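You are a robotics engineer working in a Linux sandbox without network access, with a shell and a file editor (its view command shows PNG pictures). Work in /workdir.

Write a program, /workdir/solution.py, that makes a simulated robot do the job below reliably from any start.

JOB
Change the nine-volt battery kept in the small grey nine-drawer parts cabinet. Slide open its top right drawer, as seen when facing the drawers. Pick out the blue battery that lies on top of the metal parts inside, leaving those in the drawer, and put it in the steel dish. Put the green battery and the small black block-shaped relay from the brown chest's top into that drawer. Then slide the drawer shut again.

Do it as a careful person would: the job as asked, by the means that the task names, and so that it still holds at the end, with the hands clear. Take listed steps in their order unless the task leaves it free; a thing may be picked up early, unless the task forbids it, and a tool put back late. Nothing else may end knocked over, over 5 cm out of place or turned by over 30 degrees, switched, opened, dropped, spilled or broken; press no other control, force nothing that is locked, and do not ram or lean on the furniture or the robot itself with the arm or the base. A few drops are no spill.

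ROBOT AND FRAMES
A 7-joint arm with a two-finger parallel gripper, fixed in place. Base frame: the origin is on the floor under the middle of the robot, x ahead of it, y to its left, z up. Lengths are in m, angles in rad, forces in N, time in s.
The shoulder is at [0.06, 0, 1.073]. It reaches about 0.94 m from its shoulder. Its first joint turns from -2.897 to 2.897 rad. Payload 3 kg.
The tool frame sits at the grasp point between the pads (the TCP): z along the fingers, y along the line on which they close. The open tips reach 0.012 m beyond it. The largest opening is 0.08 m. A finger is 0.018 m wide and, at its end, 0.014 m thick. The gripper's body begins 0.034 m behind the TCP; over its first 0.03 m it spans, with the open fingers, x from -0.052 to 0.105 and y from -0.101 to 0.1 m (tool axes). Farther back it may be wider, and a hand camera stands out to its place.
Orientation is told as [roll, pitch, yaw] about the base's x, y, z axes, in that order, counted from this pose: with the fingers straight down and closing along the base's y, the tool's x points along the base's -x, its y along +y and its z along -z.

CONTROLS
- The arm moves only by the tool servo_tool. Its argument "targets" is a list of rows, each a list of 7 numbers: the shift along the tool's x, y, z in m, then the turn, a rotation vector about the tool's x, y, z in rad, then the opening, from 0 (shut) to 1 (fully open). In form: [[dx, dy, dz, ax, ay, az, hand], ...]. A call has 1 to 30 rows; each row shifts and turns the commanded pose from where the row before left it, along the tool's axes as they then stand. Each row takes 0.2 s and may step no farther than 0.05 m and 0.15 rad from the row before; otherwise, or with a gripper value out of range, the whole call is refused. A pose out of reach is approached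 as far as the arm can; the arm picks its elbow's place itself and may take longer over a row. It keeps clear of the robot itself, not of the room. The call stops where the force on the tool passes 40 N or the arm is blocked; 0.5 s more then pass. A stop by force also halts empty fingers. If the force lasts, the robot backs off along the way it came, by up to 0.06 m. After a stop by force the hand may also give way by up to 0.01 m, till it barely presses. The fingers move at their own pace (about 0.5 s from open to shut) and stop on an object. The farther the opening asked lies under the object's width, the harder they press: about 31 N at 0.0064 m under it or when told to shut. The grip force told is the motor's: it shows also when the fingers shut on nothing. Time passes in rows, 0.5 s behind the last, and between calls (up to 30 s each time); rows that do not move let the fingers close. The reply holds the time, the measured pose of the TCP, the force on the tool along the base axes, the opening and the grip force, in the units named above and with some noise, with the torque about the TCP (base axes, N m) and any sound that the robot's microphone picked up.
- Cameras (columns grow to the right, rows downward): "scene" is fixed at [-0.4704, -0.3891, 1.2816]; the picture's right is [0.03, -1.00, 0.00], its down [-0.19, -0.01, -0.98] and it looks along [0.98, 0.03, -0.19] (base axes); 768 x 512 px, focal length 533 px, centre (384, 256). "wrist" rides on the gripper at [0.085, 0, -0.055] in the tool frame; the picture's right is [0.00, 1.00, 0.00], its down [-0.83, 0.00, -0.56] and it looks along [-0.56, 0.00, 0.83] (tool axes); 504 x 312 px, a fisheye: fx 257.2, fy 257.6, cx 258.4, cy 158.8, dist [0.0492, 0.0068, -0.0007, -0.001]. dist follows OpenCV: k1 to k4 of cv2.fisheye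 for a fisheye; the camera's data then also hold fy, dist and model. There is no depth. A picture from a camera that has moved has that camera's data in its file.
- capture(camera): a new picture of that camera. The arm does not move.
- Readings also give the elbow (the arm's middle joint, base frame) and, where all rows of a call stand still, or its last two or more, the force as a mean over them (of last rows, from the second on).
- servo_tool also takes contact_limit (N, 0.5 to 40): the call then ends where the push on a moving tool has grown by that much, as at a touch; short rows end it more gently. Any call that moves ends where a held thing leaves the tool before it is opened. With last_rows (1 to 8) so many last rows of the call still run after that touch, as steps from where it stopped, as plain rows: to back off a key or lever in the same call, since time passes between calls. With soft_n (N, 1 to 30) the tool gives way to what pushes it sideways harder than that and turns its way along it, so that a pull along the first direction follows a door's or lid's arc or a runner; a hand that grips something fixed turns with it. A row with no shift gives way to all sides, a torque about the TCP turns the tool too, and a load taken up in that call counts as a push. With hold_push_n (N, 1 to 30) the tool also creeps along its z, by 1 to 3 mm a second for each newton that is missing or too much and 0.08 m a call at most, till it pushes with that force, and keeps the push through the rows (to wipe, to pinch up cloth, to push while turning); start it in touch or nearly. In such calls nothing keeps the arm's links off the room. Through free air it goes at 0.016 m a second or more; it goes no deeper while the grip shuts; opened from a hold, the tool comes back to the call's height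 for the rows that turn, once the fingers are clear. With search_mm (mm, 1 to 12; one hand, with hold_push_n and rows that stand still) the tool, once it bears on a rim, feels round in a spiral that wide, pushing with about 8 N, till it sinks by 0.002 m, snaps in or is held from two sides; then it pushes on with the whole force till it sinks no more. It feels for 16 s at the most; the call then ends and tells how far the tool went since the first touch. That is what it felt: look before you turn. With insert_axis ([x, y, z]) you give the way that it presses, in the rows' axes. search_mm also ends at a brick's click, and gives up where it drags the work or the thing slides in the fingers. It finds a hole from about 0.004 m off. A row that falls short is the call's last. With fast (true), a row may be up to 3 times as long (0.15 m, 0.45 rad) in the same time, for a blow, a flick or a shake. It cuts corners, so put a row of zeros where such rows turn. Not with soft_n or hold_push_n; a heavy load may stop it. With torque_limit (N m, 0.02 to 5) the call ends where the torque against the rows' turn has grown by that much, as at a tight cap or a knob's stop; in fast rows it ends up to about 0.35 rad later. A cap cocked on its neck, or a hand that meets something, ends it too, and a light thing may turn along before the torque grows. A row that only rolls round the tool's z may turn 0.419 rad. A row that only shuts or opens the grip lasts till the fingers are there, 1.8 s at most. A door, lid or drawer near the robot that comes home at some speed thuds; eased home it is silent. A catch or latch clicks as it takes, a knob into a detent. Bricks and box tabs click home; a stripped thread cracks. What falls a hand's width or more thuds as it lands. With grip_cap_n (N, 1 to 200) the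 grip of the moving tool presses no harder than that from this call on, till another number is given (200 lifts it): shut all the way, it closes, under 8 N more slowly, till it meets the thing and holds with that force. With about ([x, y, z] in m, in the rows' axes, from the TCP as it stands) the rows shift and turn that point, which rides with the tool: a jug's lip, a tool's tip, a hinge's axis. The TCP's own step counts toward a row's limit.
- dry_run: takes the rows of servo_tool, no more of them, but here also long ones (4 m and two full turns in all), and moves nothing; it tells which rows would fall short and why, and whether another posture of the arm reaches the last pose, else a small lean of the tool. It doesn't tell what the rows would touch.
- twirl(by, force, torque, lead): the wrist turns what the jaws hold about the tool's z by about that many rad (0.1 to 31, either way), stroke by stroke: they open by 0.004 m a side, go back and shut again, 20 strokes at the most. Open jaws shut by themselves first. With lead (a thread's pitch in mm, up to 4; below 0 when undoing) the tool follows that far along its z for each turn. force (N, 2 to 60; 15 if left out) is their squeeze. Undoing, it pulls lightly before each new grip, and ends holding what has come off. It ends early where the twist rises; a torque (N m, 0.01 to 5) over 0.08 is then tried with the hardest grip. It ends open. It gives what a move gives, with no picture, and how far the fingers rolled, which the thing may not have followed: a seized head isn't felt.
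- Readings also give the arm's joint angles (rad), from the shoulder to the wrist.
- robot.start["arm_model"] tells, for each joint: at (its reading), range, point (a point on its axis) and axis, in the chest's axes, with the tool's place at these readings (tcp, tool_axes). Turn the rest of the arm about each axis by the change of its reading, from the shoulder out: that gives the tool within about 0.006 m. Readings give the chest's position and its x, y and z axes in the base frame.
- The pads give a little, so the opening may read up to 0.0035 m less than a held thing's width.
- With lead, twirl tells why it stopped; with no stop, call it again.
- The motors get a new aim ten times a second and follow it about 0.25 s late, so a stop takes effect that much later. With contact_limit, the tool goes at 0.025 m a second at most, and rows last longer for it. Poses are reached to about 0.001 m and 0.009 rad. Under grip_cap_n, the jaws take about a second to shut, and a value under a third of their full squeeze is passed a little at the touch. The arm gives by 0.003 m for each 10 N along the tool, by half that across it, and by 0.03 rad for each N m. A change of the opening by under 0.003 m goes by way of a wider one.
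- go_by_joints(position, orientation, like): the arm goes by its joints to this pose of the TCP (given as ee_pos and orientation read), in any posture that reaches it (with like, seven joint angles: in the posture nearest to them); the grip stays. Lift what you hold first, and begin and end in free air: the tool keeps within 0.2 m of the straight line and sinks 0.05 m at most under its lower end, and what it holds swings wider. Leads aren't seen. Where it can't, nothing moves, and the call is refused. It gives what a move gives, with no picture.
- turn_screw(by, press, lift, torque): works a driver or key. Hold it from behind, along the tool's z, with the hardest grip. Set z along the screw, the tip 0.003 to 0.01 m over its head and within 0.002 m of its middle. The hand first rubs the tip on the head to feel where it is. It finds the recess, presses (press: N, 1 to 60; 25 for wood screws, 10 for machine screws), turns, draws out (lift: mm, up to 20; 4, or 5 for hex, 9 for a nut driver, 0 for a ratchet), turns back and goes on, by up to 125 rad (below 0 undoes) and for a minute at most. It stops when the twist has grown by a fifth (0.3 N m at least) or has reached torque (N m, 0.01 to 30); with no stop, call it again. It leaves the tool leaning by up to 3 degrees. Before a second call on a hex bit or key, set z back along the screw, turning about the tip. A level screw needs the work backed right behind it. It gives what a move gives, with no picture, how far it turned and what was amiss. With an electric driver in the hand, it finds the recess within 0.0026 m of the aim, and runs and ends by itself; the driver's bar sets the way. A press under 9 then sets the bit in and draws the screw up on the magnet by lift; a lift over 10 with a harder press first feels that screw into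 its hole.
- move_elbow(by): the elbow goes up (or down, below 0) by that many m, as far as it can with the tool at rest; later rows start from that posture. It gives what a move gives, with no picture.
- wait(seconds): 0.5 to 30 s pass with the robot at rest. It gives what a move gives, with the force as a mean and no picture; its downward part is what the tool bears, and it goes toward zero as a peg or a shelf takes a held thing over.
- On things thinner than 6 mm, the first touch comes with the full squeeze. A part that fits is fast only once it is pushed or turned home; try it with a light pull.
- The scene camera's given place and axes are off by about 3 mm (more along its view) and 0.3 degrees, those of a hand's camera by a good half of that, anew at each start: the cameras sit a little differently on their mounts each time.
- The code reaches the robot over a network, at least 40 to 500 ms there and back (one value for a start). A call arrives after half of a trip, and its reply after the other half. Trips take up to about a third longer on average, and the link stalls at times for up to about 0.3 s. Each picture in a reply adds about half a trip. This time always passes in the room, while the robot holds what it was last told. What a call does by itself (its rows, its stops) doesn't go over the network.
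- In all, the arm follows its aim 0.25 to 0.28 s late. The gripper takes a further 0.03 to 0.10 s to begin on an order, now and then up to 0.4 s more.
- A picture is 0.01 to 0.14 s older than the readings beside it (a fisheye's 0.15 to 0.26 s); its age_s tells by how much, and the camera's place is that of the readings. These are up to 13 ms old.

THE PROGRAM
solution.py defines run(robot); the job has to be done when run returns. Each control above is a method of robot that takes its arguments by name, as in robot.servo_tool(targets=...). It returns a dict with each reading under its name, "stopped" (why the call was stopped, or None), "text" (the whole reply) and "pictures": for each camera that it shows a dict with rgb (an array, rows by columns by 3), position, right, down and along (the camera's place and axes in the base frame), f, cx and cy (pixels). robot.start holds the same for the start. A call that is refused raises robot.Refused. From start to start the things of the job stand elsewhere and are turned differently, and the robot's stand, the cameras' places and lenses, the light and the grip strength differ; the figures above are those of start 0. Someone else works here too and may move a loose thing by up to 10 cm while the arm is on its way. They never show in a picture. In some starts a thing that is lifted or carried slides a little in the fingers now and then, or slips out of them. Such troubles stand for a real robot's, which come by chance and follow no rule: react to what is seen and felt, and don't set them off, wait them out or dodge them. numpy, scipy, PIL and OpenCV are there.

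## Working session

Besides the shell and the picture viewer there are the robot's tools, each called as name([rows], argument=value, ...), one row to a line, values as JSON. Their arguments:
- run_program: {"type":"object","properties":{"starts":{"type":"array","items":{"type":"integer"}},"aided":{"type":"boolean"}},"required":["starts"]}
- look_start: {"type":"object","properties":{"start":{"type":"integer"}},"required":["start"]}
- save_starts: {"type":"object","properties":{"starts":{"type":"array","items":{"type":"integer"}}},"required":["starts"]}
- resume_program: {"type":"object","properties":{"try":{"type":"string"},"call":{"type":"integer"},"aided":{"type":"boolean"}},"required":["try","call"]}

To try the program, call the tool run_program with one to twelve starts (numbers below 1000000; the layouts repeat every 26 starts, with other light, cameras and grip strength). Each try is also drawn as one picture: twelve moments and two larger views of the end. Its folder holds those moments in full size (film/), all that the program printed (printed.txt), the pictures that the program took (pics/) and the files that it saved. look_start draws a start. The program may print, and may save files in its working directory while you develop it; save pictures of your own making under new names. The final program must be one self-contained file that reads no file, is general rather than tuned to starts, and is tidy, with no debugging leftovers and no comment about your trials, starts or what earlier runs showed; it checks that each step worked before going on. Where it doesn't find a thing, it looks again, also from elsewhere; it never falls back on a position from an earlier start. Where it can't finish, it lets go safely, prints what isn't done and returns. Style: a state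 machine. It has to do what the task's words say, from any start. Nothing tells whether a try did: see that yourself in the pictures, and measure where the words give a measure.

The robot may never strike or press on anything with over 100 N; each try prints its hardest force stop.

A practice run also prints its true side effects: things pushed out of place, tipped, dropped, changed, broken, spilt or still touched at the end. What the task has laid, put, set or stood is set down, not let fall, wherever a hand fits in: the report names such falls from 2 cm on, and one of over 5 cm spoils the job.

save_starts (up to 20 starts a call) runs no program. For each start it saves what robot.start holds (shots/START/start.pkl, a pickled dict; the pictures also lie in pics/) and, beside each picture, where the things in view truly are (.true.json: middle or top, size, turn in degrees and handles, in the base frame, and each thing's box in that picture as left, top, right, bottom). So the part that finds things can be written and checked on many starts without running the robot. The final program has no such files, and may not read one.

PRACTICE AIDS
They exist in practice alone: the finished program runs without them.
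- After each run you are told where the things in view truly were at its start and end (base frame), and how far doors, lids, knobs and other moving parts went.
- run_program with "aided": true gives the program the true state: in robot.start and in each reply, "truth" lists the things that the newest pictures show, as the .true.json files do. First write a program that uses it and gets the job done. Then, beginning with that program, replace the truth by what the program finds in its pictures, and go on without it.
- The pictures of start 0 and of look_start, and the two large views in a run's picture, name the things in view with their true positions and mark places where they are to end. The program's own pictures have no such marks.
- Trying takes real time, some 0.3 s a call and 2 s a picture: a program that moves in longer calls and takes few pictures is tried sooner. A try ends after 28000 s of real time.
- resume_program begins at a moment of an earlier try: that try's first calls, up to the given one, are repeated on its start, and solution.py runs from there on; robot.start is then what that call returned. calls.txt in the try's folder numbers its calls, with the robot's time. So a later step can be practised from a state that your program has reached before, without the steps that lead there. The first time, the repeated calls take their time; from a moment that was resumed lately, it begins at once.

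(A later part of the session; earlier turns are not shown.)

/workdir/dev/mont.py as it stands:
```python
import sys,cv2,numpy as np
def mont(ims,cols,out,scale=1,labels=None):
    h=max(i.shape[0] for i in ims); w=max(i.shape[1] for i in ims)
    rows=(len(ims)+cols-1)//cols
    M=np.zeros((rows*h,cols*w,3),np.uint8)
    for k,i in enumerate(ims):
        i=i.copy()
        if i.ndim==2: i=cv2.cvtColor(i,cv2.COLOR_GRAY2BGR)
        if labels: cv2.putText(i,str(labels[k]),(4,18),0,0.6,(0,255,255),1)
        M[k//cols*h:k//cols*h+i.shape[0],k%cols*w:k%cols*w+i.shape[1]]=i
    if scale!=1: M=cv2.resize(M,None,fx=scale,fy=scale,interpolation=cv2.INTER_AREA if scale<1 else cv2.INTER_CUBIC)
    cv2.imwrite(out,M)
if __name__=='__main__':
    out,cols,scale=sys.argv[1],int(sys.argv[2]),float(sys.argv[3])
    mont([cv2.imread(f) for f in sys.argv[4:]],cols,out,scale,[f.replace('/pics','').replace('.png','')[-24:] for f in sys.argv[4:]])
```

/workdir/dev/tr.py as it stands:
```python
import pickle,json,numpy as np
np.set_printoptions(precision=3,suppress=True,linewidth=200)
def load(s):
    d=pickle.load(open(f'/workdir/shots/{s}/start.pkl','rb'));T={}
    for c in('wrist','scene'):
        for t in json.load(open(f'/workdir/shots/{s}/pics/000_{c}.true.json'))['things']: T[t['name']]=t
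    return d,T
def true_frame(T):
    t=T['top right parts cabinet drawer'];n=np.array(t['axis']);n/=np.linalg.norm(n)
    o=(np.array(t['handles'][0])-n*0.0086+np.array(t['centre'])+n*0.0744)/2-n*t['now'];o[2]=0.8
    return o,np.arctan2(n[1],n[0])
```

```bash
cd /workdir && ls && wc -l src/* && cat src/60_job.py
```

```text
dev
pics
runs
shots
solution.py
src
start0
  219 src/10_geometry.py
  159 src/20_world.py
   70 src/30_view.py
  108 src/32_cabinet.py
  209 src/34_sheet.py
  124 src/36_eyes.py
   80 src/40_arm.py
  286 src/50_planner.py
  347 src/60_job.py
 1602 total


class Setback(Exception):
    """A step didn't work."""


class Slip(Exception):
    """The held thing has left the fingers."""


class Job:
    """The state machine: each state is a method that returns the next state."""

    # Lookouts: a place of the hand and its pitch.
    SURVEY = [((0.215, y, 0.17), 0.13) for y in (-0.04, -0.22, -0.40)]
    LOOKOUTS = (SURVEY + [((0.215, y, 0.14), 0.13) for y in (0.08, -0.58)]
                + [((0.10, y, 0.17), 0.0) for y in (-0.18, -0.32, -0.48)])
    OVER_DRAWER = ((0.085, 0.0, 0.335), 0.0)
    OVER_CHEST, BEFORE_DRAWERS = ((0.20, -0.12, 0.42), 0.3), ((0.12, -0.05, 0.27), 0.5)

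    # Joint angles that lead past the mast, and the forearm's room at which it is near the mast or caught by it.
    FOLDED = [(heading, -1.2, 0, 1.85, 0, 2.0, 1.2) for heading in (2.3, 1.2)]
    UNFOLDED = (1.2, -0.35, 0, 1.75, 0, 1.74, 1.2)
    NEAR_MAST, BEHIND_MAST = 0.11, 0.06

    MOST_STEPS, MOST_SETBACKS = 200, 7

    def __init__(self, robot):
        self.robot, self.arm, self.world = robot, Arm(robot), World()
        self.eyes = Eyes(self.arm, self.world)
        self.name = None
        self.moving_aside = False
        self.put_aside, self.drags, self.setbacks = Counter(), Counter(), Counter()

    def run(self):
        state = self.clear_mast
        for _ in range(self.MOST_STEPS):
            try:
                state = state()
            except Slip:
                print(f"The {self.name} slipped out of the fingers.")
                state = self.find_slipped
            except (Setback, self.robot.Refused) as reason:
                print(f"Setback: {reason}.")
                state = self.recover
            if not state:
                break
        self.let_go()
        self.report()

    # States

    def clear_mast(self):
        """An arm that lies against the robot's mast comes away; from behind it, it gets past folded up."""
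        arm = self.arm
        if arm.mast_room < self.NEAR_MAST:
            detour = [arm.joints + (0.5, 0, 0, 0, 0, 0, 0), *self.FOLDED] if arm.mast_room < self.BEHIND_MAST else []
            for posture in [*detour, self.UNFOLDED]:
                with suppress(self.robot.Refused):
                    arm.take_posture(posture)
        if arm.mast_room < self.BEHIND_MAST:
            raise Setback("the arm is caught behind the mast")
        return self.find_cabinet

    def find_cabinet(self):
        """Finds the cabinet from afar; if it doesn't show, the hand moves and looks round too."""
        arm = self.arm
        pictures = [self.robot.start["pictures"]["scene"]] if not self.setbacks else []
        for spin in (0.0, -1.0, 2.0, -1.0, 0.0):
            for picture in pictures:
                frame = recognise_cabinet(picture, cabinet_guesses(picture))
                if frame:
                    arm.frame = frame
                    return self.measure
            arm.follow([arm.pose + pose((0, 0, -0.05 * spin), spin=spin)])
            pictures = [self.eyes.picture(), arm.picture("scene")]
        raise Setback("the cabinet isn't to be seen")

    def measure(self):
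        """Measures the cabinet's place with the hand's camera, from above and then from near."""
        arm, pictures = self.arm, []
        for lookout in (self.OVER_CHEST, self.BEFORE_DRAWERS):
            self.travel(self.planner().lookout(*lookout), "look at the cabinet")
            pictures.append(self.eyes.picture())
            frame = recognise_cabinet(pictures[0], frames_round(arm.frame)) if len(pictures) == 1 else arm.frame
            frame = frame and measure_cabinet(pictures, frame)
            if not frame:
                raise Setback("the cabinet isn't where it seemed to be")
            arm.frame = frame
        return self.survey

    def survey(self):
        """Looks over the chest's top while the drawer hides nothing."""
        self.name = DRAWER
        for lookout in self.SURVEY:
            self.look_from(lookout)
        for name in (DISH, GREEN, RELAY):
            self.search(name)
        return self.choose_step

    def choose_step(self):
        """Takes the job's steps in order; a thing that the open drawer would cover is first moved aside."""
        world = self.world
        wanted = [name for name in world.undone() if self.setbacks[name] < self.MOST_SETBACKS]
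        if not wanted:
            return self.finish if world.drawer < SHUT else self.shut_drawer
        self.name = wanted[0]
        if world.drawer > OPEN or self.name == BLUE and world.last_place(BLUE)[2] < DRAWER_BOTTOM:
            return self.pick
        opened = replace(world, drawer=DRAWER_TRAVEL + 0.006)
        for name in wanted:
            on_chest = name in world.things and not world.in_drawer(name)
            if on_chest and not self.put_aside[name] and not Planner(self.arm, opened, name).grasp(name):
                self.name = name
                return self.pick
        return self.open_drawer

    def open_drawer(self):
        """Feels for the drawer's front, pinches the tab and pulls it to its stop."""
        arm, world, self.name = self.arm, self.world, DRAWER
        self.travel(self.planner().lookout((world.drawer + 0.09, 0, DRAWER_RIM), 0.3), "come before the drawer")
        arm.raise_elbow()
        plan = self.travel(self.planner().tab_pinch(), "reach the drawer's tab")
        front = shifted(plan.stations[1], (-Planner.TAB_CLEARANCE, 0, 0))
        touched = arm.feel(shifted(front, (-0.02, 0, 0)), 3, 0.026)
        error = arm.pose[0] - front[0]
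        arm.shift((0.0015, 0, 0))
        arm.grip(0)
        if touched and 0.001 < arm.gap < 0.007:
            if world.drawer < SHUT:
                arm.frame = Frame(arm.frame.to_base((error, 0, 0)), arm.frame.yaw)
            else:
                world.slide_drawer(world.drawer + error)
            start = arm.pose[0]
            arm.shift((DRAWER_TRAVEL - world.drawer - 0.002, 0, 0), 0.005, contact_limit=12 + 3 * self.setbacks[DRAWER])
            world.slide_drawer(world.drawer + arm.pose[0] - start)
        arm.grip(plan.gap)
        arm.shift((0.022, 0, 0))
        if world.drawer < OPEN:
            raise Setback("the drawer didn't come out")
        self.look_from(self.OVER_DRAWER)
        arm.raise_elbow()
        return self.choose_step

    def pick(self):
        """Closes in on the thing, looking again after each move, and takes it."""
        arm, world, name = self.arm, self.world, self.name
        if name == BLUE:
            self.search(DISH)
        pitch = self.planner(name).dish_pitch(name) if name == BLUE else 0.0
        plan = self.close_in(name, lambda: self.planner(name).grasp(name, pitch, rough=self.drags[name] > 1))
        if not plan:
            return self.drag
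        hover, grasp = plan.stations[[0, -1]]
        arm.feel(grasp, 3, 0.006)
        if arm.is_at(grasp, 0.004):
            arm.grip(0)
            if np.abs(np.subtract(SIZE[name] if name in world.tumbled else plan.load.width, arm.gap)).min() < 0.005:
                arm.load = replace(plan.load, size=np.array([plan.load.size[0], arm.gap, plan.load.size[2]]))
            else:
                arm.grip(plan.gap)
        world.lose(name, grasp[:3])
        self.move([hover], 0.015)
        if not arm.load:
            world.tumbled.add(name)
            raise Setback(f"the fingers didn't get hold of the {name}")
        self.moving_aside = not (arm.load.firm or self.put_aside[name] > 1) or name != BLUE and world.drawer < OPEN
        return self.place

    def place(self):
        """Carries the thing to its place, lowers it till it bears, and lets go."""
        arm, world, name, load = self.arm, self.world, self.name, self.arm.load
        target, planning, floor, beyond = ((None, Planner.aside, 0.0, 0.008) if self.moving_aside else
                                           (DISH, Planner.into_dish, DISH_WALL, 0.001) if name == BLUE else
                                           (None, Planner.into_drawer, METAL_TOP, 0.008))
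        plan = self.close_in(target, lambda: planning(self.planner(), load))
        if not plan:
            raise Setback(f"the arm has no way to put the {name} down")
        hover, low = plan.stations[[0, -1]]
        arm.feel(shifted(low, -beyond * UP), 2.5, beyond + SLIDE + 0.003)
        self.check_load()
        if arm.pose[2] > low[2] + SLIDE + 0.003:
            self.move([hover], 0.01)
            raise Setback(f"something is in the way of the {name}")
        world.things[name] = load.resting(arm.pose, floor)
        arm.grip(plan.gap)
        arm.load = None
        self.put_aside[name] += self.moving_aside
        self.move([hover], 0.01)
        return self.check

    def check(self):
        """Looks whether the thing lies where it was put."""
        self.eyes.look()
        if self.world.last_place(self.name)[2] > DRAWER_BOTTOM or self.name not in self.eyes.seen:
            self.look_from(self.lookouts_for(self.name)[0])
        self.search(self.name)
        hindered = self.name == BLUE and self.moving_aside and self.setbacks[BLUE]
        return self.make_room if hindered else self.choose_step

    def drag(self):
        """Slides a thing that the fingers can't get round to a freer spot, under the fingertips."""
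        arm, name = self.arm, self.name
        self.drags[name] += 1
        plan = self.close_in(name, lambda: self.planner(name).drag(name))
        if not plan:
            return self.pick if self.drags[name] < 3 else self.make_room
        hover, top, _, end = plan.stations
        if arm.feel(shifted(top, -0.004 * UP), 2, 0.016):
            start = arm.pose
            arm.shift((end - top)[:3], 0.004, hold_push_n=3)
            self.world.lose(name, self.world.things[name].centre + (arm.pose - start)[:3])
        arm.shift((hover - top)[:3])
        return self.check

    def make_room(self):
        """Pushes the drawer in for a while if it keeps the hand from a thing on the chest."""
        if self.world.drawer < SHUT or self.world.in_drawer(self.name) or not self.setbacks[self.name]:
            raise Setback(f"the hand has no room for the {self.name}")
        self.push_drawer()
        return self.pick

    def find_slipped(self):
        """Lets the arm come to rest and looks where the thing has landed."""
        self.arm.shift((0, 0, 0))
        self.eyes.look()
        self.search(self.name)
        return self.choose_step

    def recover(self):
        """Brings the arm to an easy posture at a new place, and looks from there."""
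        arm = self.arm
        self.setbacks[self.name] += 1
        count = self.setbacks[self.name]
        if count > self.MOST_SETBACKS + 2 * bool(arm.load):
            return None
        if self.name is None:
            return self.clear_mast
        lookouts = self.lookouts_for(None if arm.load else self.name)
        self.look_from(lookouts[(count - 1) % 3])
        arm.raise_elbow()
        self.moving_aside = self.moving_aside or count % 3 == 0 or count >= self.MOST_SETBACKS
        return self.place if arm.load else self.choose_step

    def shut_drawer(self):
        """If the drawer sticks, it is opened again to see whether something stands up in it."""
        self.name = DRAWER
        self.push_drawer()
        if self.world.drawer < SHUT:
            return self.finish
        if self.setbacks[DRAWER] and GREEN not in self.world.tumbled:
            self.world.tumbled.add(GREEN)
            return self.open_drawer
        raise Setback("the drawer doesn't go home")

    def finish(self):
        """Moves clear and has a last look at the dish."""
        undone = self.world.undone()
        self.look_from(self.lookouts_for(DISH)[0])
        return None if self.world.undone() == undone else self.choose_step

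    # Steps that the states share

    def planner(self, but=None):
        return Planner(self.arm, self.world, but)

    def check_load(self):
        arm = self.arm
        if arm.load and arm.gap < 0.008:
            self.world.drop(arm.load.name, arm.pose[:3])
            arm.load = None
            raise Slip

    def move(self, poses, step):
        self.arm.follow(poses, step)
        self.check_load()
        if not self.arm.is_at(poses[-1], 0.012):
            raise Setback("the arm was stopped on its way")

    def travel(self, plan, purpose):
        if not plan:
            raise Setback(f"the arm has no way to {purpose}")
        if not self.arm.load:
            self.arm.opening = plan.gap
        self.move(plan.way, 0.025 if self.arm.load else 0.035)
        return plan

    def close_in(self, target, planning):
        """Plans, goes and looks till a look no longer changes the plan much; None if there is no plan."""
        for looks in range(6):
            if target:
                self.search(target)
            plan = planning()
            if not plan:
                return None
            settled = looks and self.arm.is_at(plan.stations[0], 0.015 if looks < 4 else 0.1)
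            self.travel(plan, "go on")
            if settled:
                return plan
            self.eyes.look()
        raise Setback("the looks don't agree with each other")

    def look_from(self, lookout):
        plan = self.planner().lookout(*lookout)
        if plan:
            self.travel(plan, "look round")
        self.eyes.look()

    def lookouts_for(self, name):
        """All lookouts, those nearest to where the thing was last (or to the hand) first."""
        place = self.world.last_place(name, self.arm.pose[:3])
        lookouts = self.LOOKOUTS + [self.OVER_DRAWER] * bool(self.world.drawer > OPEN)
        return sorted(lookouts, key=lambda lookout: np.linalg.norm((lookout[0] - place - 0.1 * UP) * [0.5, 1, 1]))

    def search(self, name):
        """Looks from one place after another till the thing's place is known."""
        lookouts = self.lookouts_for(name)
        while not self.world.knows(name):
            if not lookouts:
                raise Setback(f"the {name} isn't to be seen")
            self.look_from(lookouts.pop(0))

    def push_drawer(self):
        arm = self.arm
        home = self.travel(self.planner().drawer_push(), "reach the drawer's front").stations[-1]
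        arm.feel(shifted(home, (-0.008, 0, 0)), 8 + 2 * self.setbacks[DRAWER], 0.02)
        self.world.slide_drawer(max(0.0, arm.pose[0] - home[0]))
        arm.shift((0.03, 0, 0.005))

    def let_go(self):
        """Lowers a thing that is still held till it bears, and leaves it there."""
        arm = self.arm
        if arm.load:
            start = arm.pose
            arm.feel(shifted(start, -start[2] * UP), 2.5, 0.03)
            arm.grip(arm.gap + RELEASE)
            arm.follow([start], 0.015)

    def report(self):
        left = [f"the {name} isn't in the {DISH if name == BLUE else DRAWER}" for name in self.world.undone()]
        if self.world.drawer >= SHUT:
            left.append("the drawer isn't shut")
        print("Not done: " + "; ".join(left) + "." if left else "Done.")


def run(robot):
    Job(robot).run()
```

```bash
cd /workdir && cat src/40_arm.py src/50_planner.py
```

```text
class Arm:
    """The robot's controls and readings, told in the frame that it is given."""

    def __init__(self, robot):
        self.robot, self.reading = robot, robot.start
        self.kinematics = Kinematics(robot.start)
        self.frame = Frame(CHEST_HEIGHT * UP, np.pi)
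        self.opening = FULL_GAP
        self.load = None

    @property
    def pose(self):
        axes = Rotation.from_euler("xyz", self.reading["orientation"]).as_matrix() * [-1, 1, -1]
        return pose_of(self.frame.from_base(self.reading["ee_pos"]), self.frame.axes.T @ axes)

    @property
    def joints(self):
        return np.array(self.reading["joint angles"])

    @property
    def gap(self):
        return self.reading["finger_gap"]

    @property
    def mast_room(self):
        """How far before the mast the forearm's axis passes; below zero if it passes behind it."""
        _, _, points, axes = self.kinematics.forward(self.joints[None])
        wrist, left = points[0, 5], np.cross(UP, axes[0, 4])
        return (MAST - wrist) @ left / np.linalg.norm(left) if wrist[0] < 0 < wrist[1] else np.inf

    def is_at(self, goal, tolerance):
        """Whether the hand is at the pose; a radian counts as much as five centimetres."""
        return np.abs((goal - self.pose) * [1, 1, 1, 0.05, 0.05, 0.05]).max() < tolerance

    def follow(self, poses, step=0.035, **limits):
        """Goes through the poses, pausing at each; False if the move was stopped."""
        rows, here = [], self.pose
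        for there in poses:
            path = subdivide([here, there], step, 0.13)
            axes = tool_axes(path)
            for a, b, shift in zip(axes, axes[1:], np.diff(path[:, :3], axis=0)):
                rows.append([*(shift @ a), *turn_vector(a.T @ b)])
            rows.append(np.zeros(6))
            here = there
        return self._send(rows, **limits)

    def shift(self, by, step=0.02, **limits):
        return self.follow([shifted(self.pose, by)], step, **limits)

    def feel(self, goal, force, creep):
        """Goes slowly to the pose, and creeps over the last stretch; True if something was touched."""
        back = self.pose[:3] - goal[:3]
        near = shifted(goal, back * creep / max(np.linalg.norm(back), creep))
        return not (self.follow([near], 0.003, contact_limit=force) and self.follow([goal], 0.001, contact_limit=force))

    def grip(self, gap):
        self.opening = min(gap, FULL_GAP)
        self._send([np.zeros(6)])

    def raise_elbow(self):
        self.reading = self.robot.move_elbow(by=0.3)

    def take_posture(self, joints):
        (tcp,), (axes,), _, _ = self.kinematics.forward(np.array([joints], float))
        orientation = Rotation.from_matrix(axes * [-1, 1, -1]).as_euler("xyz")
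        self.reading = self.robot.go_by_joints(position=tcp.tolist(), orientation=orientation.tolist(),
                                               like=list(map(float, joints)))

    def picture(self, camera):
        return self.robot.capture(camera=camera)["pictures"][camera]

    def _send(self, rows, **limits):
        rows = [[*map(float, row), float(self.opening / FULL_GAP)] for row in rows]
        for first in range(0, len(rows), 30):
            self.reading = self.robot.servo_tool(targets=rows[first:first + 30], **limits)
            if self.reading["stopped"]:
                return False
        return True


@dataclass
class Plan:
    """A way to the first of some stations, between which the hand then goes straight."""
    way: list
    stations: np.ndarray
    gap: float
    choice: int
    load: Load = None


def hand_poses(positions, spin, pitch, roll=0.0):
    """Poses that lean toward the hand camera's side by pitch, and toward a finger's by roll."""
    sin, cos = np.sin(spin), np.cos(spin)
    lean = np.c_[roll * cos - pitch * sin, roll * sin + pitch * cos]
    return np.c_[np.broadcast_to(positions, (len(spin), 3)), lean, spin]


def with_hover(poses, height=0.06):
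    """For each pose, stations that lead down to it along the fingers."""
    back = -tool_axes(poses)[:, :, 2]
    return np.stack([shifted(poses, back * height * share) for share in (1, 0.6, 0.3, 0)], 1)


class Planner:
    """Chooses poses and ways that the arm can take without touching anything."""

    LEAST_ROOM, AMPLE_ROOM = 0.005, 0.014
    FINGER_ALLOWANCE, TAB_CLEARANCE = 0.003, 0.004
    PITCHES = np.radians([0, 10, 20, 28, 36, 45, -10, -20, -30, -45])
    SKEWS = np.radians([0, -10, 10, -22, 22, -34, 34, -45, 45])
    LARGEST_SPIN = 2.9

    def __init__(self, arm, world, but=None):
        self.arm, self.world = arm, world
        self.obstacles = world.obstacles(but)
        shoulder = arm.frame.from_base(arm.kinematics.points[0])
        self.solid = self.obstacles + [Block.spanning(*CHEST_TOP, (-CHEST_HEIGHT, 0)), world.metal(),
                                       Block(shoulder - 0.3 * UP, np.array([0.15, 0.15, 0.74]))]

    def room(self, poses, gap, load=None):
        """The hand's clearance at each pose."""
        axes = tool_axes(poses).transpose(0, 2, 1)

        def clearance(balls, obstacles, sunk=0.0):
            centres = poses[:, None, :3] + balls[:, :3] @ axes - sunk * UP
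            return np.min([(each.distance(centres) - balls[:, 3]).min(1) for each in obstacles], 0)

        fine = [clearance(finger_balls(gap), self.obstacles)]
        if load:
            fine += [clearance(np.insert(load.points(0.004), 3, 0.005, 1), self.obstacles, sunk) for sunk in (0, SLIDE)]
        return np.minimum(np.min(fine, 0) + self.FINGER_ALLOWANCE, clearance(BODY_BALLS, self.solid))

    def forearm_room(self, joints):
        """The clearance of the wrist and the forearm in each posture."""
        _, _, points, axes = self.arm.kinematics.forward(joints)
        wrist, forearm, side = points[:, 5], axes[:, 4], axes[:, 5]
        links = self.arm.frame.from_base(np.stack(
            [wrist + side * out - forearm * back for out, back in
             ((0, 0), (0.04, 0), (0.078, 0), (0.07, 0.07), (0.05, 0.14), (0, 0.22), (0, 0.32))], 1))
        return np.min([each.distance(links).min(1) for each in self.solid], 0) - 0.056

    def ease(self, paths, run_up=0):
        """For paths of equal length: the least slack of the joints, or -1 where the arm can't go.

        The first poses, as many as run_up, only lead the joints there and may pass through things.
        """
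        kinematics, frame = self.arm.kinematics, self.arm.frame
        joints, ease = self.arm.joints, np.full(len(paths), np.inf)
        needed = min(self.LEAST_ROOM, self.forearm_room(joints[None])[0] - 0.003)
        for number, poses in enumerate(paths.transpose(1, 0, 2)):
            joints, reached = kinematics.solve(frame.to_base(poses[:, :3]), frame.axes @ tool_axes(poses), joints)
            if number >= run_up:
                possible = reached & (self.forearm_room(joints) > needed)
                ease = np.minimum(ease, np.where(possible, kinematics.slack(joints), -1))
        return ease

    def way(self, stations, gap, load=None):
        """The cheapest free way to the first station from which the arm can do the others."""
        start, goal = self.arm.pose, stations[0]
        ends = self.room(np.array([start, goal]), gap, load)
        least_ease = min(0.08, 0.5 * self.arm.kinematics.slack(self.arm.joints))

        def cost(way):
            path = subdivide([start, *way], 0.04, 0.6)
            risk = self.world.drop_risk(path[1:, :3]) if load else 0
            return (np.sum(np.linalg.norm(np.diff(path, axis=0) * [1, 1, 1, 0.2, 0.2, 0.2], axis=1) * (1 + 5 * risk))
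                    + 0.04 * len(way))

        tracked = 0
        for way in sorted(self._ways(start, goal), key=cost):
            path = subdivide([start, *way], 0.012, 0.08)
            apart = [np.linalg.norm(path[:, :3] - end[:3], axis=1) for end in (start, goal)]
            needed = np.minimum(ends[0] + 0.05 * apart[0], ends[1] + 0.05 * apart[1]).clip(max=self.AMPLE_ROOM) - 0.003
            if all((self.room(path[::every], gap, load) >= needed[::every]).all() for every in (6, 1)):
                if self.ease(subdivide([start, *way, *stations[1:]], 0.04, 0.15)[None])[0] > least_ease:
                    return way
                tracked += 1
                if tracked == 6:
                    break
        return None

    @staticmethod
    def _ways(start, goal):
        """Ways that go straight, over the top, or up or down at some free place."""
        yield [goal]
        top = max(start[2], goal[2])
        for height in (top, top + 0.04, max(top + 0.08, CABINET[2][1] + 0.06)):
            yield [shifted(start, (height - start[2]) * UP), shifted(goal, (height - goal[2]) * UP), goal]
        upright = np.zeros(6)
        columns = [start[:2], goal[:2], (0.23, start[1]), (0.23, goal[1]),
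                   *grid((0.11, 0.15, 0.21, 0.27), (0, -0.12, -0.19, -0.26, -0.34))]
        attitudes = [(start, goal), (start, start), (goal, goal), (upright, upright)]
        for column, (a, b) in itertools.product(columns, attitudes):
            for rise in (0, 0.04):
                heights = np.maximum((start[2], goal[2]), min(start[2], goal[2]) + rise)
                yield [np.r_[column, heights[0], a[3:]], np.r_[column, heights[1], b[3:]], goal]

    def ranked(self, stations, costs, gaps, load=None):
        """The numbers of the options that leave the hand room, the best ones first."""
        gaps = np.broadcast_to(gaps, costs.shape)
        order = np.argsort(costs, kind="stable")
        totals = np.full(len(costs), np.inf)
        for first in range(0, len(order), 100):
            batch = order[first:first + 100]
            for gap in np.unique(gaps[batch]):
                free = batch[gaps[batch] == gap]
                room = np.full(len(free), self.AMPLE_ROOM)
                for number in reversed(range(stations.shape[1])):
                    if len(free):
                        room = np.minimum(room, self.room(stations[free, number], gap, load))
                        free, room = free[room >= self.LEAST_ROOM], room[room >= self.LEAST_ROOM]
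                totals[free] = costs[free] + 2 * ((self.AMPLE_ROOM - room) / (self.AMPLE_ROOM - self.LEAST_ROOM)) ** 2
            bound = costs[order[first + 100]] if first + 100 < len(order) else np.inf
            while totals.min() < bound:
                best = int(np.argmin(totals))
                totals[best] = np.inf
                yield best

    def choose(self, stations, costs, gaps, load=None, pushing=False):
        """The plan for the best option that the arm can get to, or None."""
        ranked = self.ranked(stations[:, :1] if pushing else stations, costs, gaps, load)
        for _ in range(20):
            batch = np.array(list(itertools.islice(ranked, 24)))
            if not len(batch):
                break
            run_up = np.linspace(self.arm.pose, stations[batch, 0], 7, axis=1)[:, 1:-1]
            ease = self.ease(np.concatenate([run_up, stations[batch]], 1), run_up.shape[1])
            for choice in np.r_[batch[ease > 0.25], batch[(ease > 0.08) & (ease <= 0.25)]][:4]:
                gap = float(np.broadcast_to(gaps, costs.shape)[choice])
                way = self.way(stations[choice], gap, load)
                if way:
                    return Plan(way, stations[choice], gap, choice)
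        return None

    def lookout(self, position, pitch=0.0):
        """A plan that brings the hand's camera to about this place."""
        options = grid((0, -0.04, 0.03, -0.08), (0, -0.05, 0.05, 0.12), (0, 0.05, 0.12, 0.2))
        poses = hand_poses(position + options, np.zeros(len(options)), pitch)
        load = self.arm.load
        return self.choose(poses[:, None], 20 * np.linalg.norm(options, axis=1), load.width if load else FULL_GAP, load)

    def tab_pinch(self):
        """Level poses, from one side or the other, that pinch the tab and pull it out."""
        swing, hand = grid(np.radians(np.arange(-50, 71, 5)), (-1, 1)).T
        reach = TIP * np.cos(swing) + FINGER_HALF_WIDTH * np.abs(np.sin(swing))
        positions = np.c_[reach + self.TAB_CLEARANCE, 0.024 * swing, np.full(len(swing), TAB_HEIGHT)]
        poses = hand_poses(positions, swing, np.pi / 2)
        poses[:, 5] += hand * np.pi / 2
        outs = (self.world.drawer + 0.025, *np.linspace(self.world.drawer, DRAWER_TRAVEL + 0.018, 5))
        stations = np.stack([shifted(poses, (out, 0, 0)) for out in outs], 1)
        shoulder = self.arm.frame.from_base(self.arm.kinematics.points[0])
        across = np.abs(swing - np.arctan2(shoulder[1], shoulder[0]))
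        return self.choose(stations, np.abs(swing) + 3 * (0.9 - across).clip(0) + 0.3 * np.abs(poses[:, 5]), 0.022)

    def drawer_push(self):
        """Slanted poses that push the drawer's front home, above the tab, with shut fingers."""
        pitch, spin = grid(np.radians(np.arange(15, 60, 5)), (0, -0.2, 0.2)).T
        reach = TIP * np.sin(pitch) + FINGER_HALF_WIDTH * np.cos(pitch)
        poses = hand_poses(np.c_[reach, np.zeros(len(spin)), np.full(len(spin), TAB_HEIGHT + 0.026)], spin, pitch)
        stations = np.stack([shifted(poses, (out, 0, 0)) for out in np.linspace(self.world.drawer + 0.02, 0, 4)], 1)
        return self.choose(stations, np.abs(pitch - 0.6) + 10 * np.abs(spin), 0.0, pushing=True)

    def grasp(self, name, wanted_pitch=0.0, rough=False):
        """A plan to take the thing firmly: deep, square and at about the wanted pitch; with rough, in any way."""
        thing = self.world.things[name]
        quarter, skew, pitch, roll, along, rise = grid(
            range(4), self.SKEWS, self.PITCHES, (0, -0.14, 0.14), (0, -1, 1), (0, 0.004)).T
        spin = (thing.yaw + quarter * np.pi / 2 + skew + np.pi) % (2 * np.pi) - np.pi
        sizes = np.where(quarter[:, None] % 2, thing.size[[1, 0, 2]], thing.size)
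        length, width, height = sizes.T
        along *= 0.2 * length
        span = width / np.cos(skew) + 2 * FINGER_HALF_WIDTH * np.abs(np.tan(skew))
        dip = TIP * np.cos(pitch) + FINGER_HALF_WIDTH * np.abs(np.sin(pitch)) + (span / 2 + 0.02) * np.abs(roll)
        lift = np.maximum(dip + 0.0016, height - 0.012) + rise - height / 2
        poses = hand_poses(thing.centre + np.c_[along * np.cos(spin - skew), along * np.sin(spin - skew), lift],
                           spin, pitch, roll)
        off_pitch = np.abs(np.abs(pitch) - np.pi / 4 if thing.size[2] > HEADROOM else pitch - wanted_pitch)
        firm = (off_pitch < 0.4) & (np.abs(skew) < 0.2) & (roll == 0) & (rise == 0)
        costs = (3 * off_pitch + 6 * np.abs(skew) + 10 * np.abs(roll) + 80 * np.abs(along) + 300 * rise
                 + 0.6 * (width > length) + 3 * ~firm
                 + 2 * (np.abs(spin) - 1.7).clip(0) + 0.15 * np.abs(spin - self.arm.pose[5]))
        usable = np.flatnonzero((np.abs(spin) < self.LARGEST_SPIN) & (span < FULL_GAP - 0.01) & (firm | rough))
        index, (spare, extra) = np.tile(usable, 3), np.repeat([(0.02, 0.013, 0.008), (0, 0.3, 1)], len(usable), 1)
        gaps = np.minimum(span[index] + spare, FULL_GAP).round(3)
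        plan = self.choose(with_hover(poses[index]), costs[index] + extra, gaps)
        if plan:
            best = index[plan.choice]
            centre = (thing.centre - poses[best, :3]) @ tool_axes(poses[best]) * [1, 0, 1]
            plan.load = Load(name, centre, sizes[best], pitch[best], firm[best])
        return plan

    def _settings(self, load, spots, spot_costs, slants):
        """Stations and costs of the ways to put the load's lowest point down at the spots."""
        quarters = [q for q in (0, -1, 1) if load.size[0 if q else 2] < HEADROOM]
        spot, spin, quarter, slant, roll = grid(
            range(len(spots)), np.radians(np.arange(-120, 121, 15)), quarters, slants, (0, -0.14, 0.14)).T
        pitch = load.pitch + quarter * np.pi / 2 + slant
        usable = np.abs(pitch) < 1.1
        spot, spin, pitch, slant, roll = (values[usable] for values in (spot.astype(int), spin, pitch, slant, roll))
        poses = hand_poses(spots[spot], spin, pitch, roll)
        axes = tool_axes(poses)
        poses[:, :2] -= (axes @ load.centre)[:, :2]
        poses[:, 2] -= (axes[:, 2] @ load.points().T).min(1)
        costs = spot_costs[spot] + 0.4 * np.abs(spin) + 4 * np.abs(slant) + 6 * np.abs(roll) + np.abs(pitch)
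        return with_hover(poses), costs

    def _dish_settings(self, load, slants):
        offsets = grid((0, -0.007, 0.007), (0, -0.007, 0.007), (0, 0.004, 0.008, 0.012))
        spots = self.world.dish.centre + offsets + DISH_WALL * UP
        return self._settings(load, spots, 80 * np.linalg.norm(offsets[:, :2], axis=1) + 200 * offsets[:, 2], slants)

    def dish_pitch(self, name):
        """The pitch at which to take the thing so that it can be laid flat into the dish."""
        for pitch in self.PITCHES:
            load = Load(name, 0.006 * UP, np.array(SIZE[name]), pitch)
            if next(self.ranked(*self._dish_settings(load, (0,)), load.width + RELEASE, load), None) is not None:
                return pitch
        return 0.0

    def into_dish(self, load):
        return self.choose(*self._dish_settings(load, (0, -0.17, 0.17, -0.35, 0.35, 0.5)), load.width + RELEASE, load)

    def into_drawer(self, load):
        """The battery goes toward the back of the metal's top, the relay toward its front."""
        spots = grid(self.world.drawer - np.arange(0.038, 0.095, 0.008), np.arange(-0.024, 0.025, 0.008), (METAL_TOP,))
        liked = (self.world.drawer - 0.038, 0.008) if load.name == RELAY else (self.world.drawer - 0.086, -0.008)
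        costs = 30 * np.linalg.norm(spots[:, :2] - liked, axis=1)
        return self.choose(*self._settings(load, spots, costs, (0, -0.25, 0.25)), load.width + RELEASE, load)

    def crowding(self, spots):
        """How cramped a thing would lie at these spots of the chest's top, or how near its edge."""
        (_, front), (_, right) = CHEST_TOP
        overhead = replace(self.world, drawer=DRAWER_TRAVEL).drawer_block()
        lacks = [0.075 - overhead.distance(spots + METAL_TOP * UP), 0.13 - Block.spanning(*CABINET).distance(spots),
                 4 * (spots[:, 0] - front + 0.055), 4 * (spots[:, 1] - right + 0.055),
                 0.07 - np.min([each.distance(spots) for each in self.obstacles], 0)]
        return np.clip(lacks, 0, None).sum(0)

    def drag(self, name):
        """A plan to set the shut fingertips on the thing and slide it to where it is easier to take."""
        thing = self.world.things[name]
        reach, heading = grid((0.02, 0.035, 0.06, 0.09, 0.13), np.radians(np.arange(0, 360, 20))).T
        shifts = reach[:, None] * turn(heading[:, None] * UP)[:, :, 0]
        spots = thing.centre * [1, 1, 0] + np.r_[shifts, [[0, 0, 0]]]
        lacks = (np.linalg.norm(spots[:, :2] - (self.world.drawer - 0.065, 0), axis=1) if self.world.in_drawer(name)
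                 else self.crowding(spots))
        swept = thing.points() + np.linspace(0, 1, 12)[:, None, None, None] * shifts[:, None]
        room = np.min([each.distance(swept) for each in self.obstacles], (0, 3))
        free = np.flatnonzero((room.min(0) > min(room[0, 0], 0.005) - 0.001) & (lacks[:-1] < lacks[-1]))
        shift, spin, pitch = grid(free, np.linspace(-1, 1, 15) * self.LARGEST_SPIN, self.PITCHES).T
        if not len(shift):
            return None
        shift, dip = shift.astype(int), TIP * np.cos(pitch) + FINGER_HALF_WIDTH * np.abs(np.sin(pitch))
        tops = hand_poses(thing.centre + (thing.size[2] / 2 + dip[:, None]) * UP, spin, pitch)
        slide = [shifted(tops, share * shifts[shift]) for share in (0, 0.5, 1)]
        stations = np.stack([with_hover(tops)[:, 0], *slide], 1)
        costs = 60 * lacks[shift] + 5 * reach[shift] + 0.3 * np.abs(spin) + 3 * np.abs(pitch)
        return self.choose(stations, costs, 0.0)

    def aside(self, load):
        """To a free part of the chest's top that the open drawer doesn't cover."""
        spots = grid(np.arange(0.14, 0.23, 0.02), np.arange(-0.44, 0.01, 0.04), (0,))
        costs = 5 * np.linalg.norm(spots - self.arm.pose[:3], axis=1) + 150 * self.crowding(spots)
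        return self.choose(*self._settings(load, spots, costs, (0, -0.3, 0.3, -0.6, 0.6)), load.width + 0.015, load)
```

save_starts(starts=[84,86])

```text
shots/84: start.pkl, pics/000_scene.true.json, pics/000_wrist.true.json
shots/86: start.pkl, pics/000_scene.true.json, pics/000_wrist.true.json
```

```bash
cd /workdir && cat src/10_geometry.py; cat dev/lib.py; cat dev/build.sh; ls runs | tail -14; cat runs/020_start84/printed.txt; cat runs/020_start84/calls.txt | head
```

```text
"""Changes the nine-volt battery kept in the top right drawer of a parts cabinet.

Places are told in the cabinet's frame: its origin lies on the chest's top under the
middle of that drawer's shut front, x points out of the cabinet, y to the right of
someone who faces the drawers, z up.  A pose of the hand is (x, y, z, lean about x,
lean about y, spin); with no lean and no spin the fingers point down, close along y,
and the hand's camera is on the side away from the cabinet.
"""
import itertools
from collections import Counter
from contextlib import suppress
from dataclasses import dataclass, field, replace
from functools import partial

import cv2
import numpy as np
from scipy import ndimage
from scipy.optimize import least_squares
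from scipy.spatial.transform import Rotation

UP = np.array([0.0, 0.0, 1.0])

# The furniture.
DRAWER = "drawer"
CHEST_HEIGHT = 0.80
CHEST_TOP = ((-0.16, 0.278), (-0.78, 0.085))
CABINET = ((-0.16, 0.0), (-0.3297, 0.0703), (0.0, 0.30))
COLUMN_PITCH, ROW_PITCH = 0.1297, 0.0973
DRAWER_HALF_WIDTH, DRAWER_WALL = 0.061, 0.0035
DRAWER_BOTTOM, DRAWER_RIM, DRAWER_TRAVEL = 0.203, 0.290, 0.125
SHUT, OPEN = 0.004, DRAWER_TRAVEL - 0.015
TAB_HEIGHT, TAB_DEPTH, TAB_HALF_WIDTH = 0.251, 0.015, 0.04
METAL_TOP = 0.258
HEADROOM = 0.034

# The loose things.
BLUE, GREEN, RELAY, DISH, BOARD = "blue battery", "green battery", "relay", "dish", "circuit board"
BATTERY_SIZE = (0.046, 0.026, 0.017)
SIZE = {BLUE: BATTERY_SIZE, BOARD: (0.1, 0.05, 0.005), GREEN: BATTERY_SIZE, RELAY: (0.028, 0.014, 0.016)}
DISH_RADIUS, DISH_FOOT_RADIUS, DISH_HEIGHT, DISH_WALL = 0.045, 0.038, 0.04, 0.004

# The robot; its mast's place is told in the base frame.
MAST = np.array([-0.163, 0.165, 0.0])
FULL_GAP, TIP, FINGER_HALF_WIDTH = 0.08, 0.012, 0.009
RELEASE = 0.005  # how much wider the fingers open to let go
SLIDE = 0.012  # how far a held thing may have slid down in them


def turn(vectors):
    """Rotation matrices of rotation vectors."""
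    return Rotation.from_rotvec(vectors).as_matrix()


def turn_vector(matrices):
    return Rotation.from_matrix(matrices).as_rotvec()


def pose(position, lean=(0.0, 0.0), spin=0.0):
    return np.array([*position, *lean, spin], float)


def shifted(poses, by):
    moved = np.array(poses, float)
    moved[..., :3] += by
    return moved


def tool_axes(poses):
    """The tool's axes, as columns, for one pose or a list of poses."""
    lean = poses[..., 3:] * [1, 1, 0]
    return turn(lean) @ turn(poses[..., 5:] * UP) * [1, -1, -1]


def pose_of(position, axes):
    back = -axes[:, 2]
    normal = np.cross(UP, back)
    lean = normal / np.sinc(np.arctan2(np.linalg.norm(normal), back[2]) / np.pi)
    x = turn(-lean) @ axes[:, 0]
    return pose(position, lean[:2], np.arctan2(x[1], x[0]))


def subdivide(poses, step, swing):
    """The poses with more between them, no farther apart than step and swing."""
    path = [poses[0]]
    for a, b in zip(poses, poses[1:]):
        angle = np.linalg.norm(b[3:5] - a[3:5]) + abs(b[5] - a[5])
        count = int(np.ceil(max(np.linalg.norm(b[:3] - a[:3]) / step, angle / swing)))
        path.extend(np.linspace(a, b, count + 1)[1:])


def grid(*axes):
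    """All combinations of the values, one to a row."""
    return np.stack(np.meshgrid(*axes, indexing="ij"), -1).reshape(-1, len(axes)).astype(float)


def climb(score, start, steps, halvings):
    """Pattern search for the best of a score that takes one candidate to a row."""
    best, steps = np.array(start, float), np.array(steps, float)
    moves = grid(*[(0, -1, 1)] * len(best))
    for _ in range(12 * halvings):
        scores = score(best + moves * steps)
        choice = int(np.argmax(scores))
        best += moves[choice] * steps
        if choice == 0:
            halvings -= 1
            steps /= 2
            if halvings == 0:
                break
    return best, float(scores[choice])


@dataclass
class Frame:
    """An upright frame, told in the robot's base frame."""
    origin: np.ndarray
    yaw: float

    @property
    def axes(self):
        return turn(self.yaw * UP)

    def from_base(self, points):
        return (np.asarray(points) - self.origin) @ self.axes

    def to_base(self, points):
        return np.asarray(points) @ self.axes.T + self.origin


@dataclass
class Block:
    """An upright box; for a thing, sureness tells how well it was seen."""
    centre: np.ndarray
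    size: np.ndarray
    yaw: float = 0.0
    sureness: float = 0.7

    @classmethod
    def spanning(cls, *ranges):
        low, high = np.array(ranges, float).T
        return cls((low + high) / 2, high - low)

    @classmethod
    def standing(cls, foot, size, yaw=0.0):
        return cls(foot + size[2] / 2 * UP, np.array(size), yaw)

    @property
    def foot(self):
        return self.centre[2] - self.size[2] / 2

    @property
    def axes(self):
        return turn(self.yaw * UP)

    def points(self):
        return self.centre + (grid(*[(-0.5, 0, 0.5)] * 3) * self.size) @ self.axes.T

    def distance(self, points):
        offset = points - self.centre
        beyond = np.abs(offset @ self.axes if self.yaw else offset) - self.size / 2
        x, y, z = np.moveaxis(beyond, -1, 0)
        outside = np.maximum(beyond, 0)
        return (np.sqrt(np.einsum("...i,...i", outside, outside))
                + np.minimum(np.maximum(np.maximum(x, y), z), 0))

    def hides(self, eye, points, margin=0.0):
        """Whether the lines of sight from the eye to the points pass through the box."""
        start, run = (eye - self.centre) @ self.axes, (points - eye) @ self.axes + 1e-12
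        half = self.size / 2 + margin
        a, b = (-half - start) / run, (half - start) / run
        enter, leave = np.minimum(a, b).max(-1), np.maximum(a, b).min(-1)
        return (enter < leave) & (enter < 1) & (leave > 0)


class Kinematics:
    """The arm's model in the base frame; it works on many postures at once."""

    def __init__(self, start):
        model, chest = start["arm_model"], np.array(start["chest position"])
        chest_axes = np.array(start["chest axes"])
        self.rest = np.array(model["at"])
        self.low, self.high = np.array(model["range"]).T
        self.points = np.array(model["point"]) @ chest_axes + chest
        self.axes = np.array(model["axis"]) @ chest_axes
        self.axes /= np.linalg.norm(self.axes, axis=1, keepdims=True)
        self.skews = [np.cross(np.eye(3), axis) for axis in self.axes]
        self.tcp = np.array(model["tcp"]) @ chest_axes + chest
        self.tool = turn(turn_vector((np.array(model["tool_axes"]) @ chest_axes).T))

    def forward(self, joints):
        """The TCP, the tool's axes, and a point and the axis of each joint."""
        rotation, shift = np.tile(np.eye(3), (len(joints), 1, 1)), np.zeros((len(joints), 3))
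        points, axes = [], []
        for point, axis, skew, angle in zip(self.points, self.axes, self.skews, (joints - self.rest).T):
            points.append(rotation @ point + shift)
            axes.append(rotation @ axis)
            angle = angle[:, None, None]
            rotation = rotation @ (np.eye(3) + np.sin(angle) * skew + (1 - np.cos(angle)) * (skew @ skew))
            shift = points[-1] - rotation @ point
        return rotation @ self.tcp + shift, rotation @ self.tool, np.stack(points, 1), np.stack(axes, 1)

    def solve(self, positions, rotations, seeds, rounds=25):
        """The postures that the least joint motion leads to, and whether they reach."""
        joints = np.array(np.broadcast_to(seeds, (len(positions), 7)))
        for _ in range(rounds):
            tcp, tool, points, axes = self.forward(joints)
            error = np.c_[positions - tcp, 0.3 * turn_vector(rotations @ tool.transpose(0, 2, 1))]
            if np.abs(error).max() < 3e-4:
                break
            effect = np.concatenate([np.cross(axes, tcp[:, None] - points), 0.3 * axes], 2)
            normal = effect.transpose(0, 2, 1) @ effect + 1e-4 * np.eye(6)
            step = (effect @ np.linalg.solve(normal, error[..., None]))[..., 0]
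            step /= np.maximum(1, np.abs(step).max(1, keepdims=True) / 0.25)
            joints = np.clip(joints + step, self.low, self.high)
        return joints, np.linalg.norm(error, axis=1) < 2e-3

    def slack(self, joints):
        """How far the postures are from the nearest end of a joint."""
        return np.minimum(joints - self.low, self.high - joints).min(-1)
import os,glob,sys
os.environ['OMP_NUM_THREADS']=os.environ['OPENBLAS_NUM_THREADS']='1'
from tr import *
from mont import mont
for _f in sorted(glob.glob('/workdir/src/*.py')): exec(compile(open(_f).read(),_f,'exec'))
def recs(pat):
    for d in sorted(glob.glob('/workdir/runs/'+pat)):
        if not os.path.exists(d+'/rec.pkl'): continue
        s=int(d.split('start')[1].split('_')[0]);F=Frame(*true_frame(load(s%26)[1]))
        yield d.split('/')[-1],F,pickle.load(open(d+'/rec.pkl','rb'))
def rgbat(v,P): return np.dstack([v.sample(v.rgb[...,k],P) for k in range(3)])
def u8(a,g=None): return np.clip(a[...,::-1]*(g or 240/np.percentile(a,99.5)),0,255).astype(np.uint8).copy()
NAMES={'blue nine-volt battery':BLUE,'green nine-volt battery':GREEN,'black relay':RELAY,'steel dish':DISH,'small green circuit board':BOARD}
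def truths(r,F):
    return {NAMES[t['name']]:Block(F.from_base(t['centre']),np.array(t['size']),np.radians(t['yaw'])-F.yaw) for t in r['truth'] or [] if t['name'] in NAMES}
class FakeArm(Arm):
    def __init__(s,r,F):
        s.reading=r['reading'];s.frame=F;s.load=r['load'] and Load(**r['load']);s.r=r
    def picture(s,c): return s.r['pic']
def axes_of(rd): return Rotation.from_euler("xyz",rd["orientation"]).as_matrix()*[-1,1,-1]
def merr(p,rd): return mounting_error(p,np.array(rd['ee_pos']),axes_of(rd),rd['finger_gap'])
def crecs(pat):
    for n,F,R in recs(pat):
        R=[r for r in R if r['cam']=='wrist'];e=merr(R[0]['pic'],R[0]['reading'])
        for r in R: r['pic']['position']=r['pic']['position']+axes_of(r['reading'])@e
        yield n,F,R
#!/bin/bash
cd /workdir
case $1 in
truth) cat src/*.py dev/truth_eyes.py dev/logger.py > ${2:-solution.py};;
log) cat src/*.py dev/logger.py > ${2:-solution.py};;
final) cat src/*.py > ${2:-solution.py};;
esac
019_start74
019_start75
020_start76
020_start77
020_start78
020_start79
020_start80
020_start81
020_start82
020_start83
020_start84
020_start85
020_start86
020_start87
Setback: the arm has no way to look at the cabinet.
Setback: the arm has no way to look at the cabinet.
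Setback: the arm has no way to look at the cabinet.
Setback: the arm has no way to look at the cabinet.
Setback: the arm has no way to look at the cabinet.
Setback: the arm has no way to look at the cabinet.
Setback: the arm has no way to look at the cabinet.
Setback: the arm has no way to look at the cabinet.
Not done: the blue battery isn't in the dish; the green battery isn't in the drawer; the relay isn't in the drawer.
1 1.8 s servo_tool
2 1.9 s capture
3 2.4 s capture
4 4.6 s servo_tool
5 4.7 s capture
6 4.9 s capture
7 7.1 s servo_tool
8 7.2 s capture
9 7.5 s capture
10 9.8 s servo_tool
```

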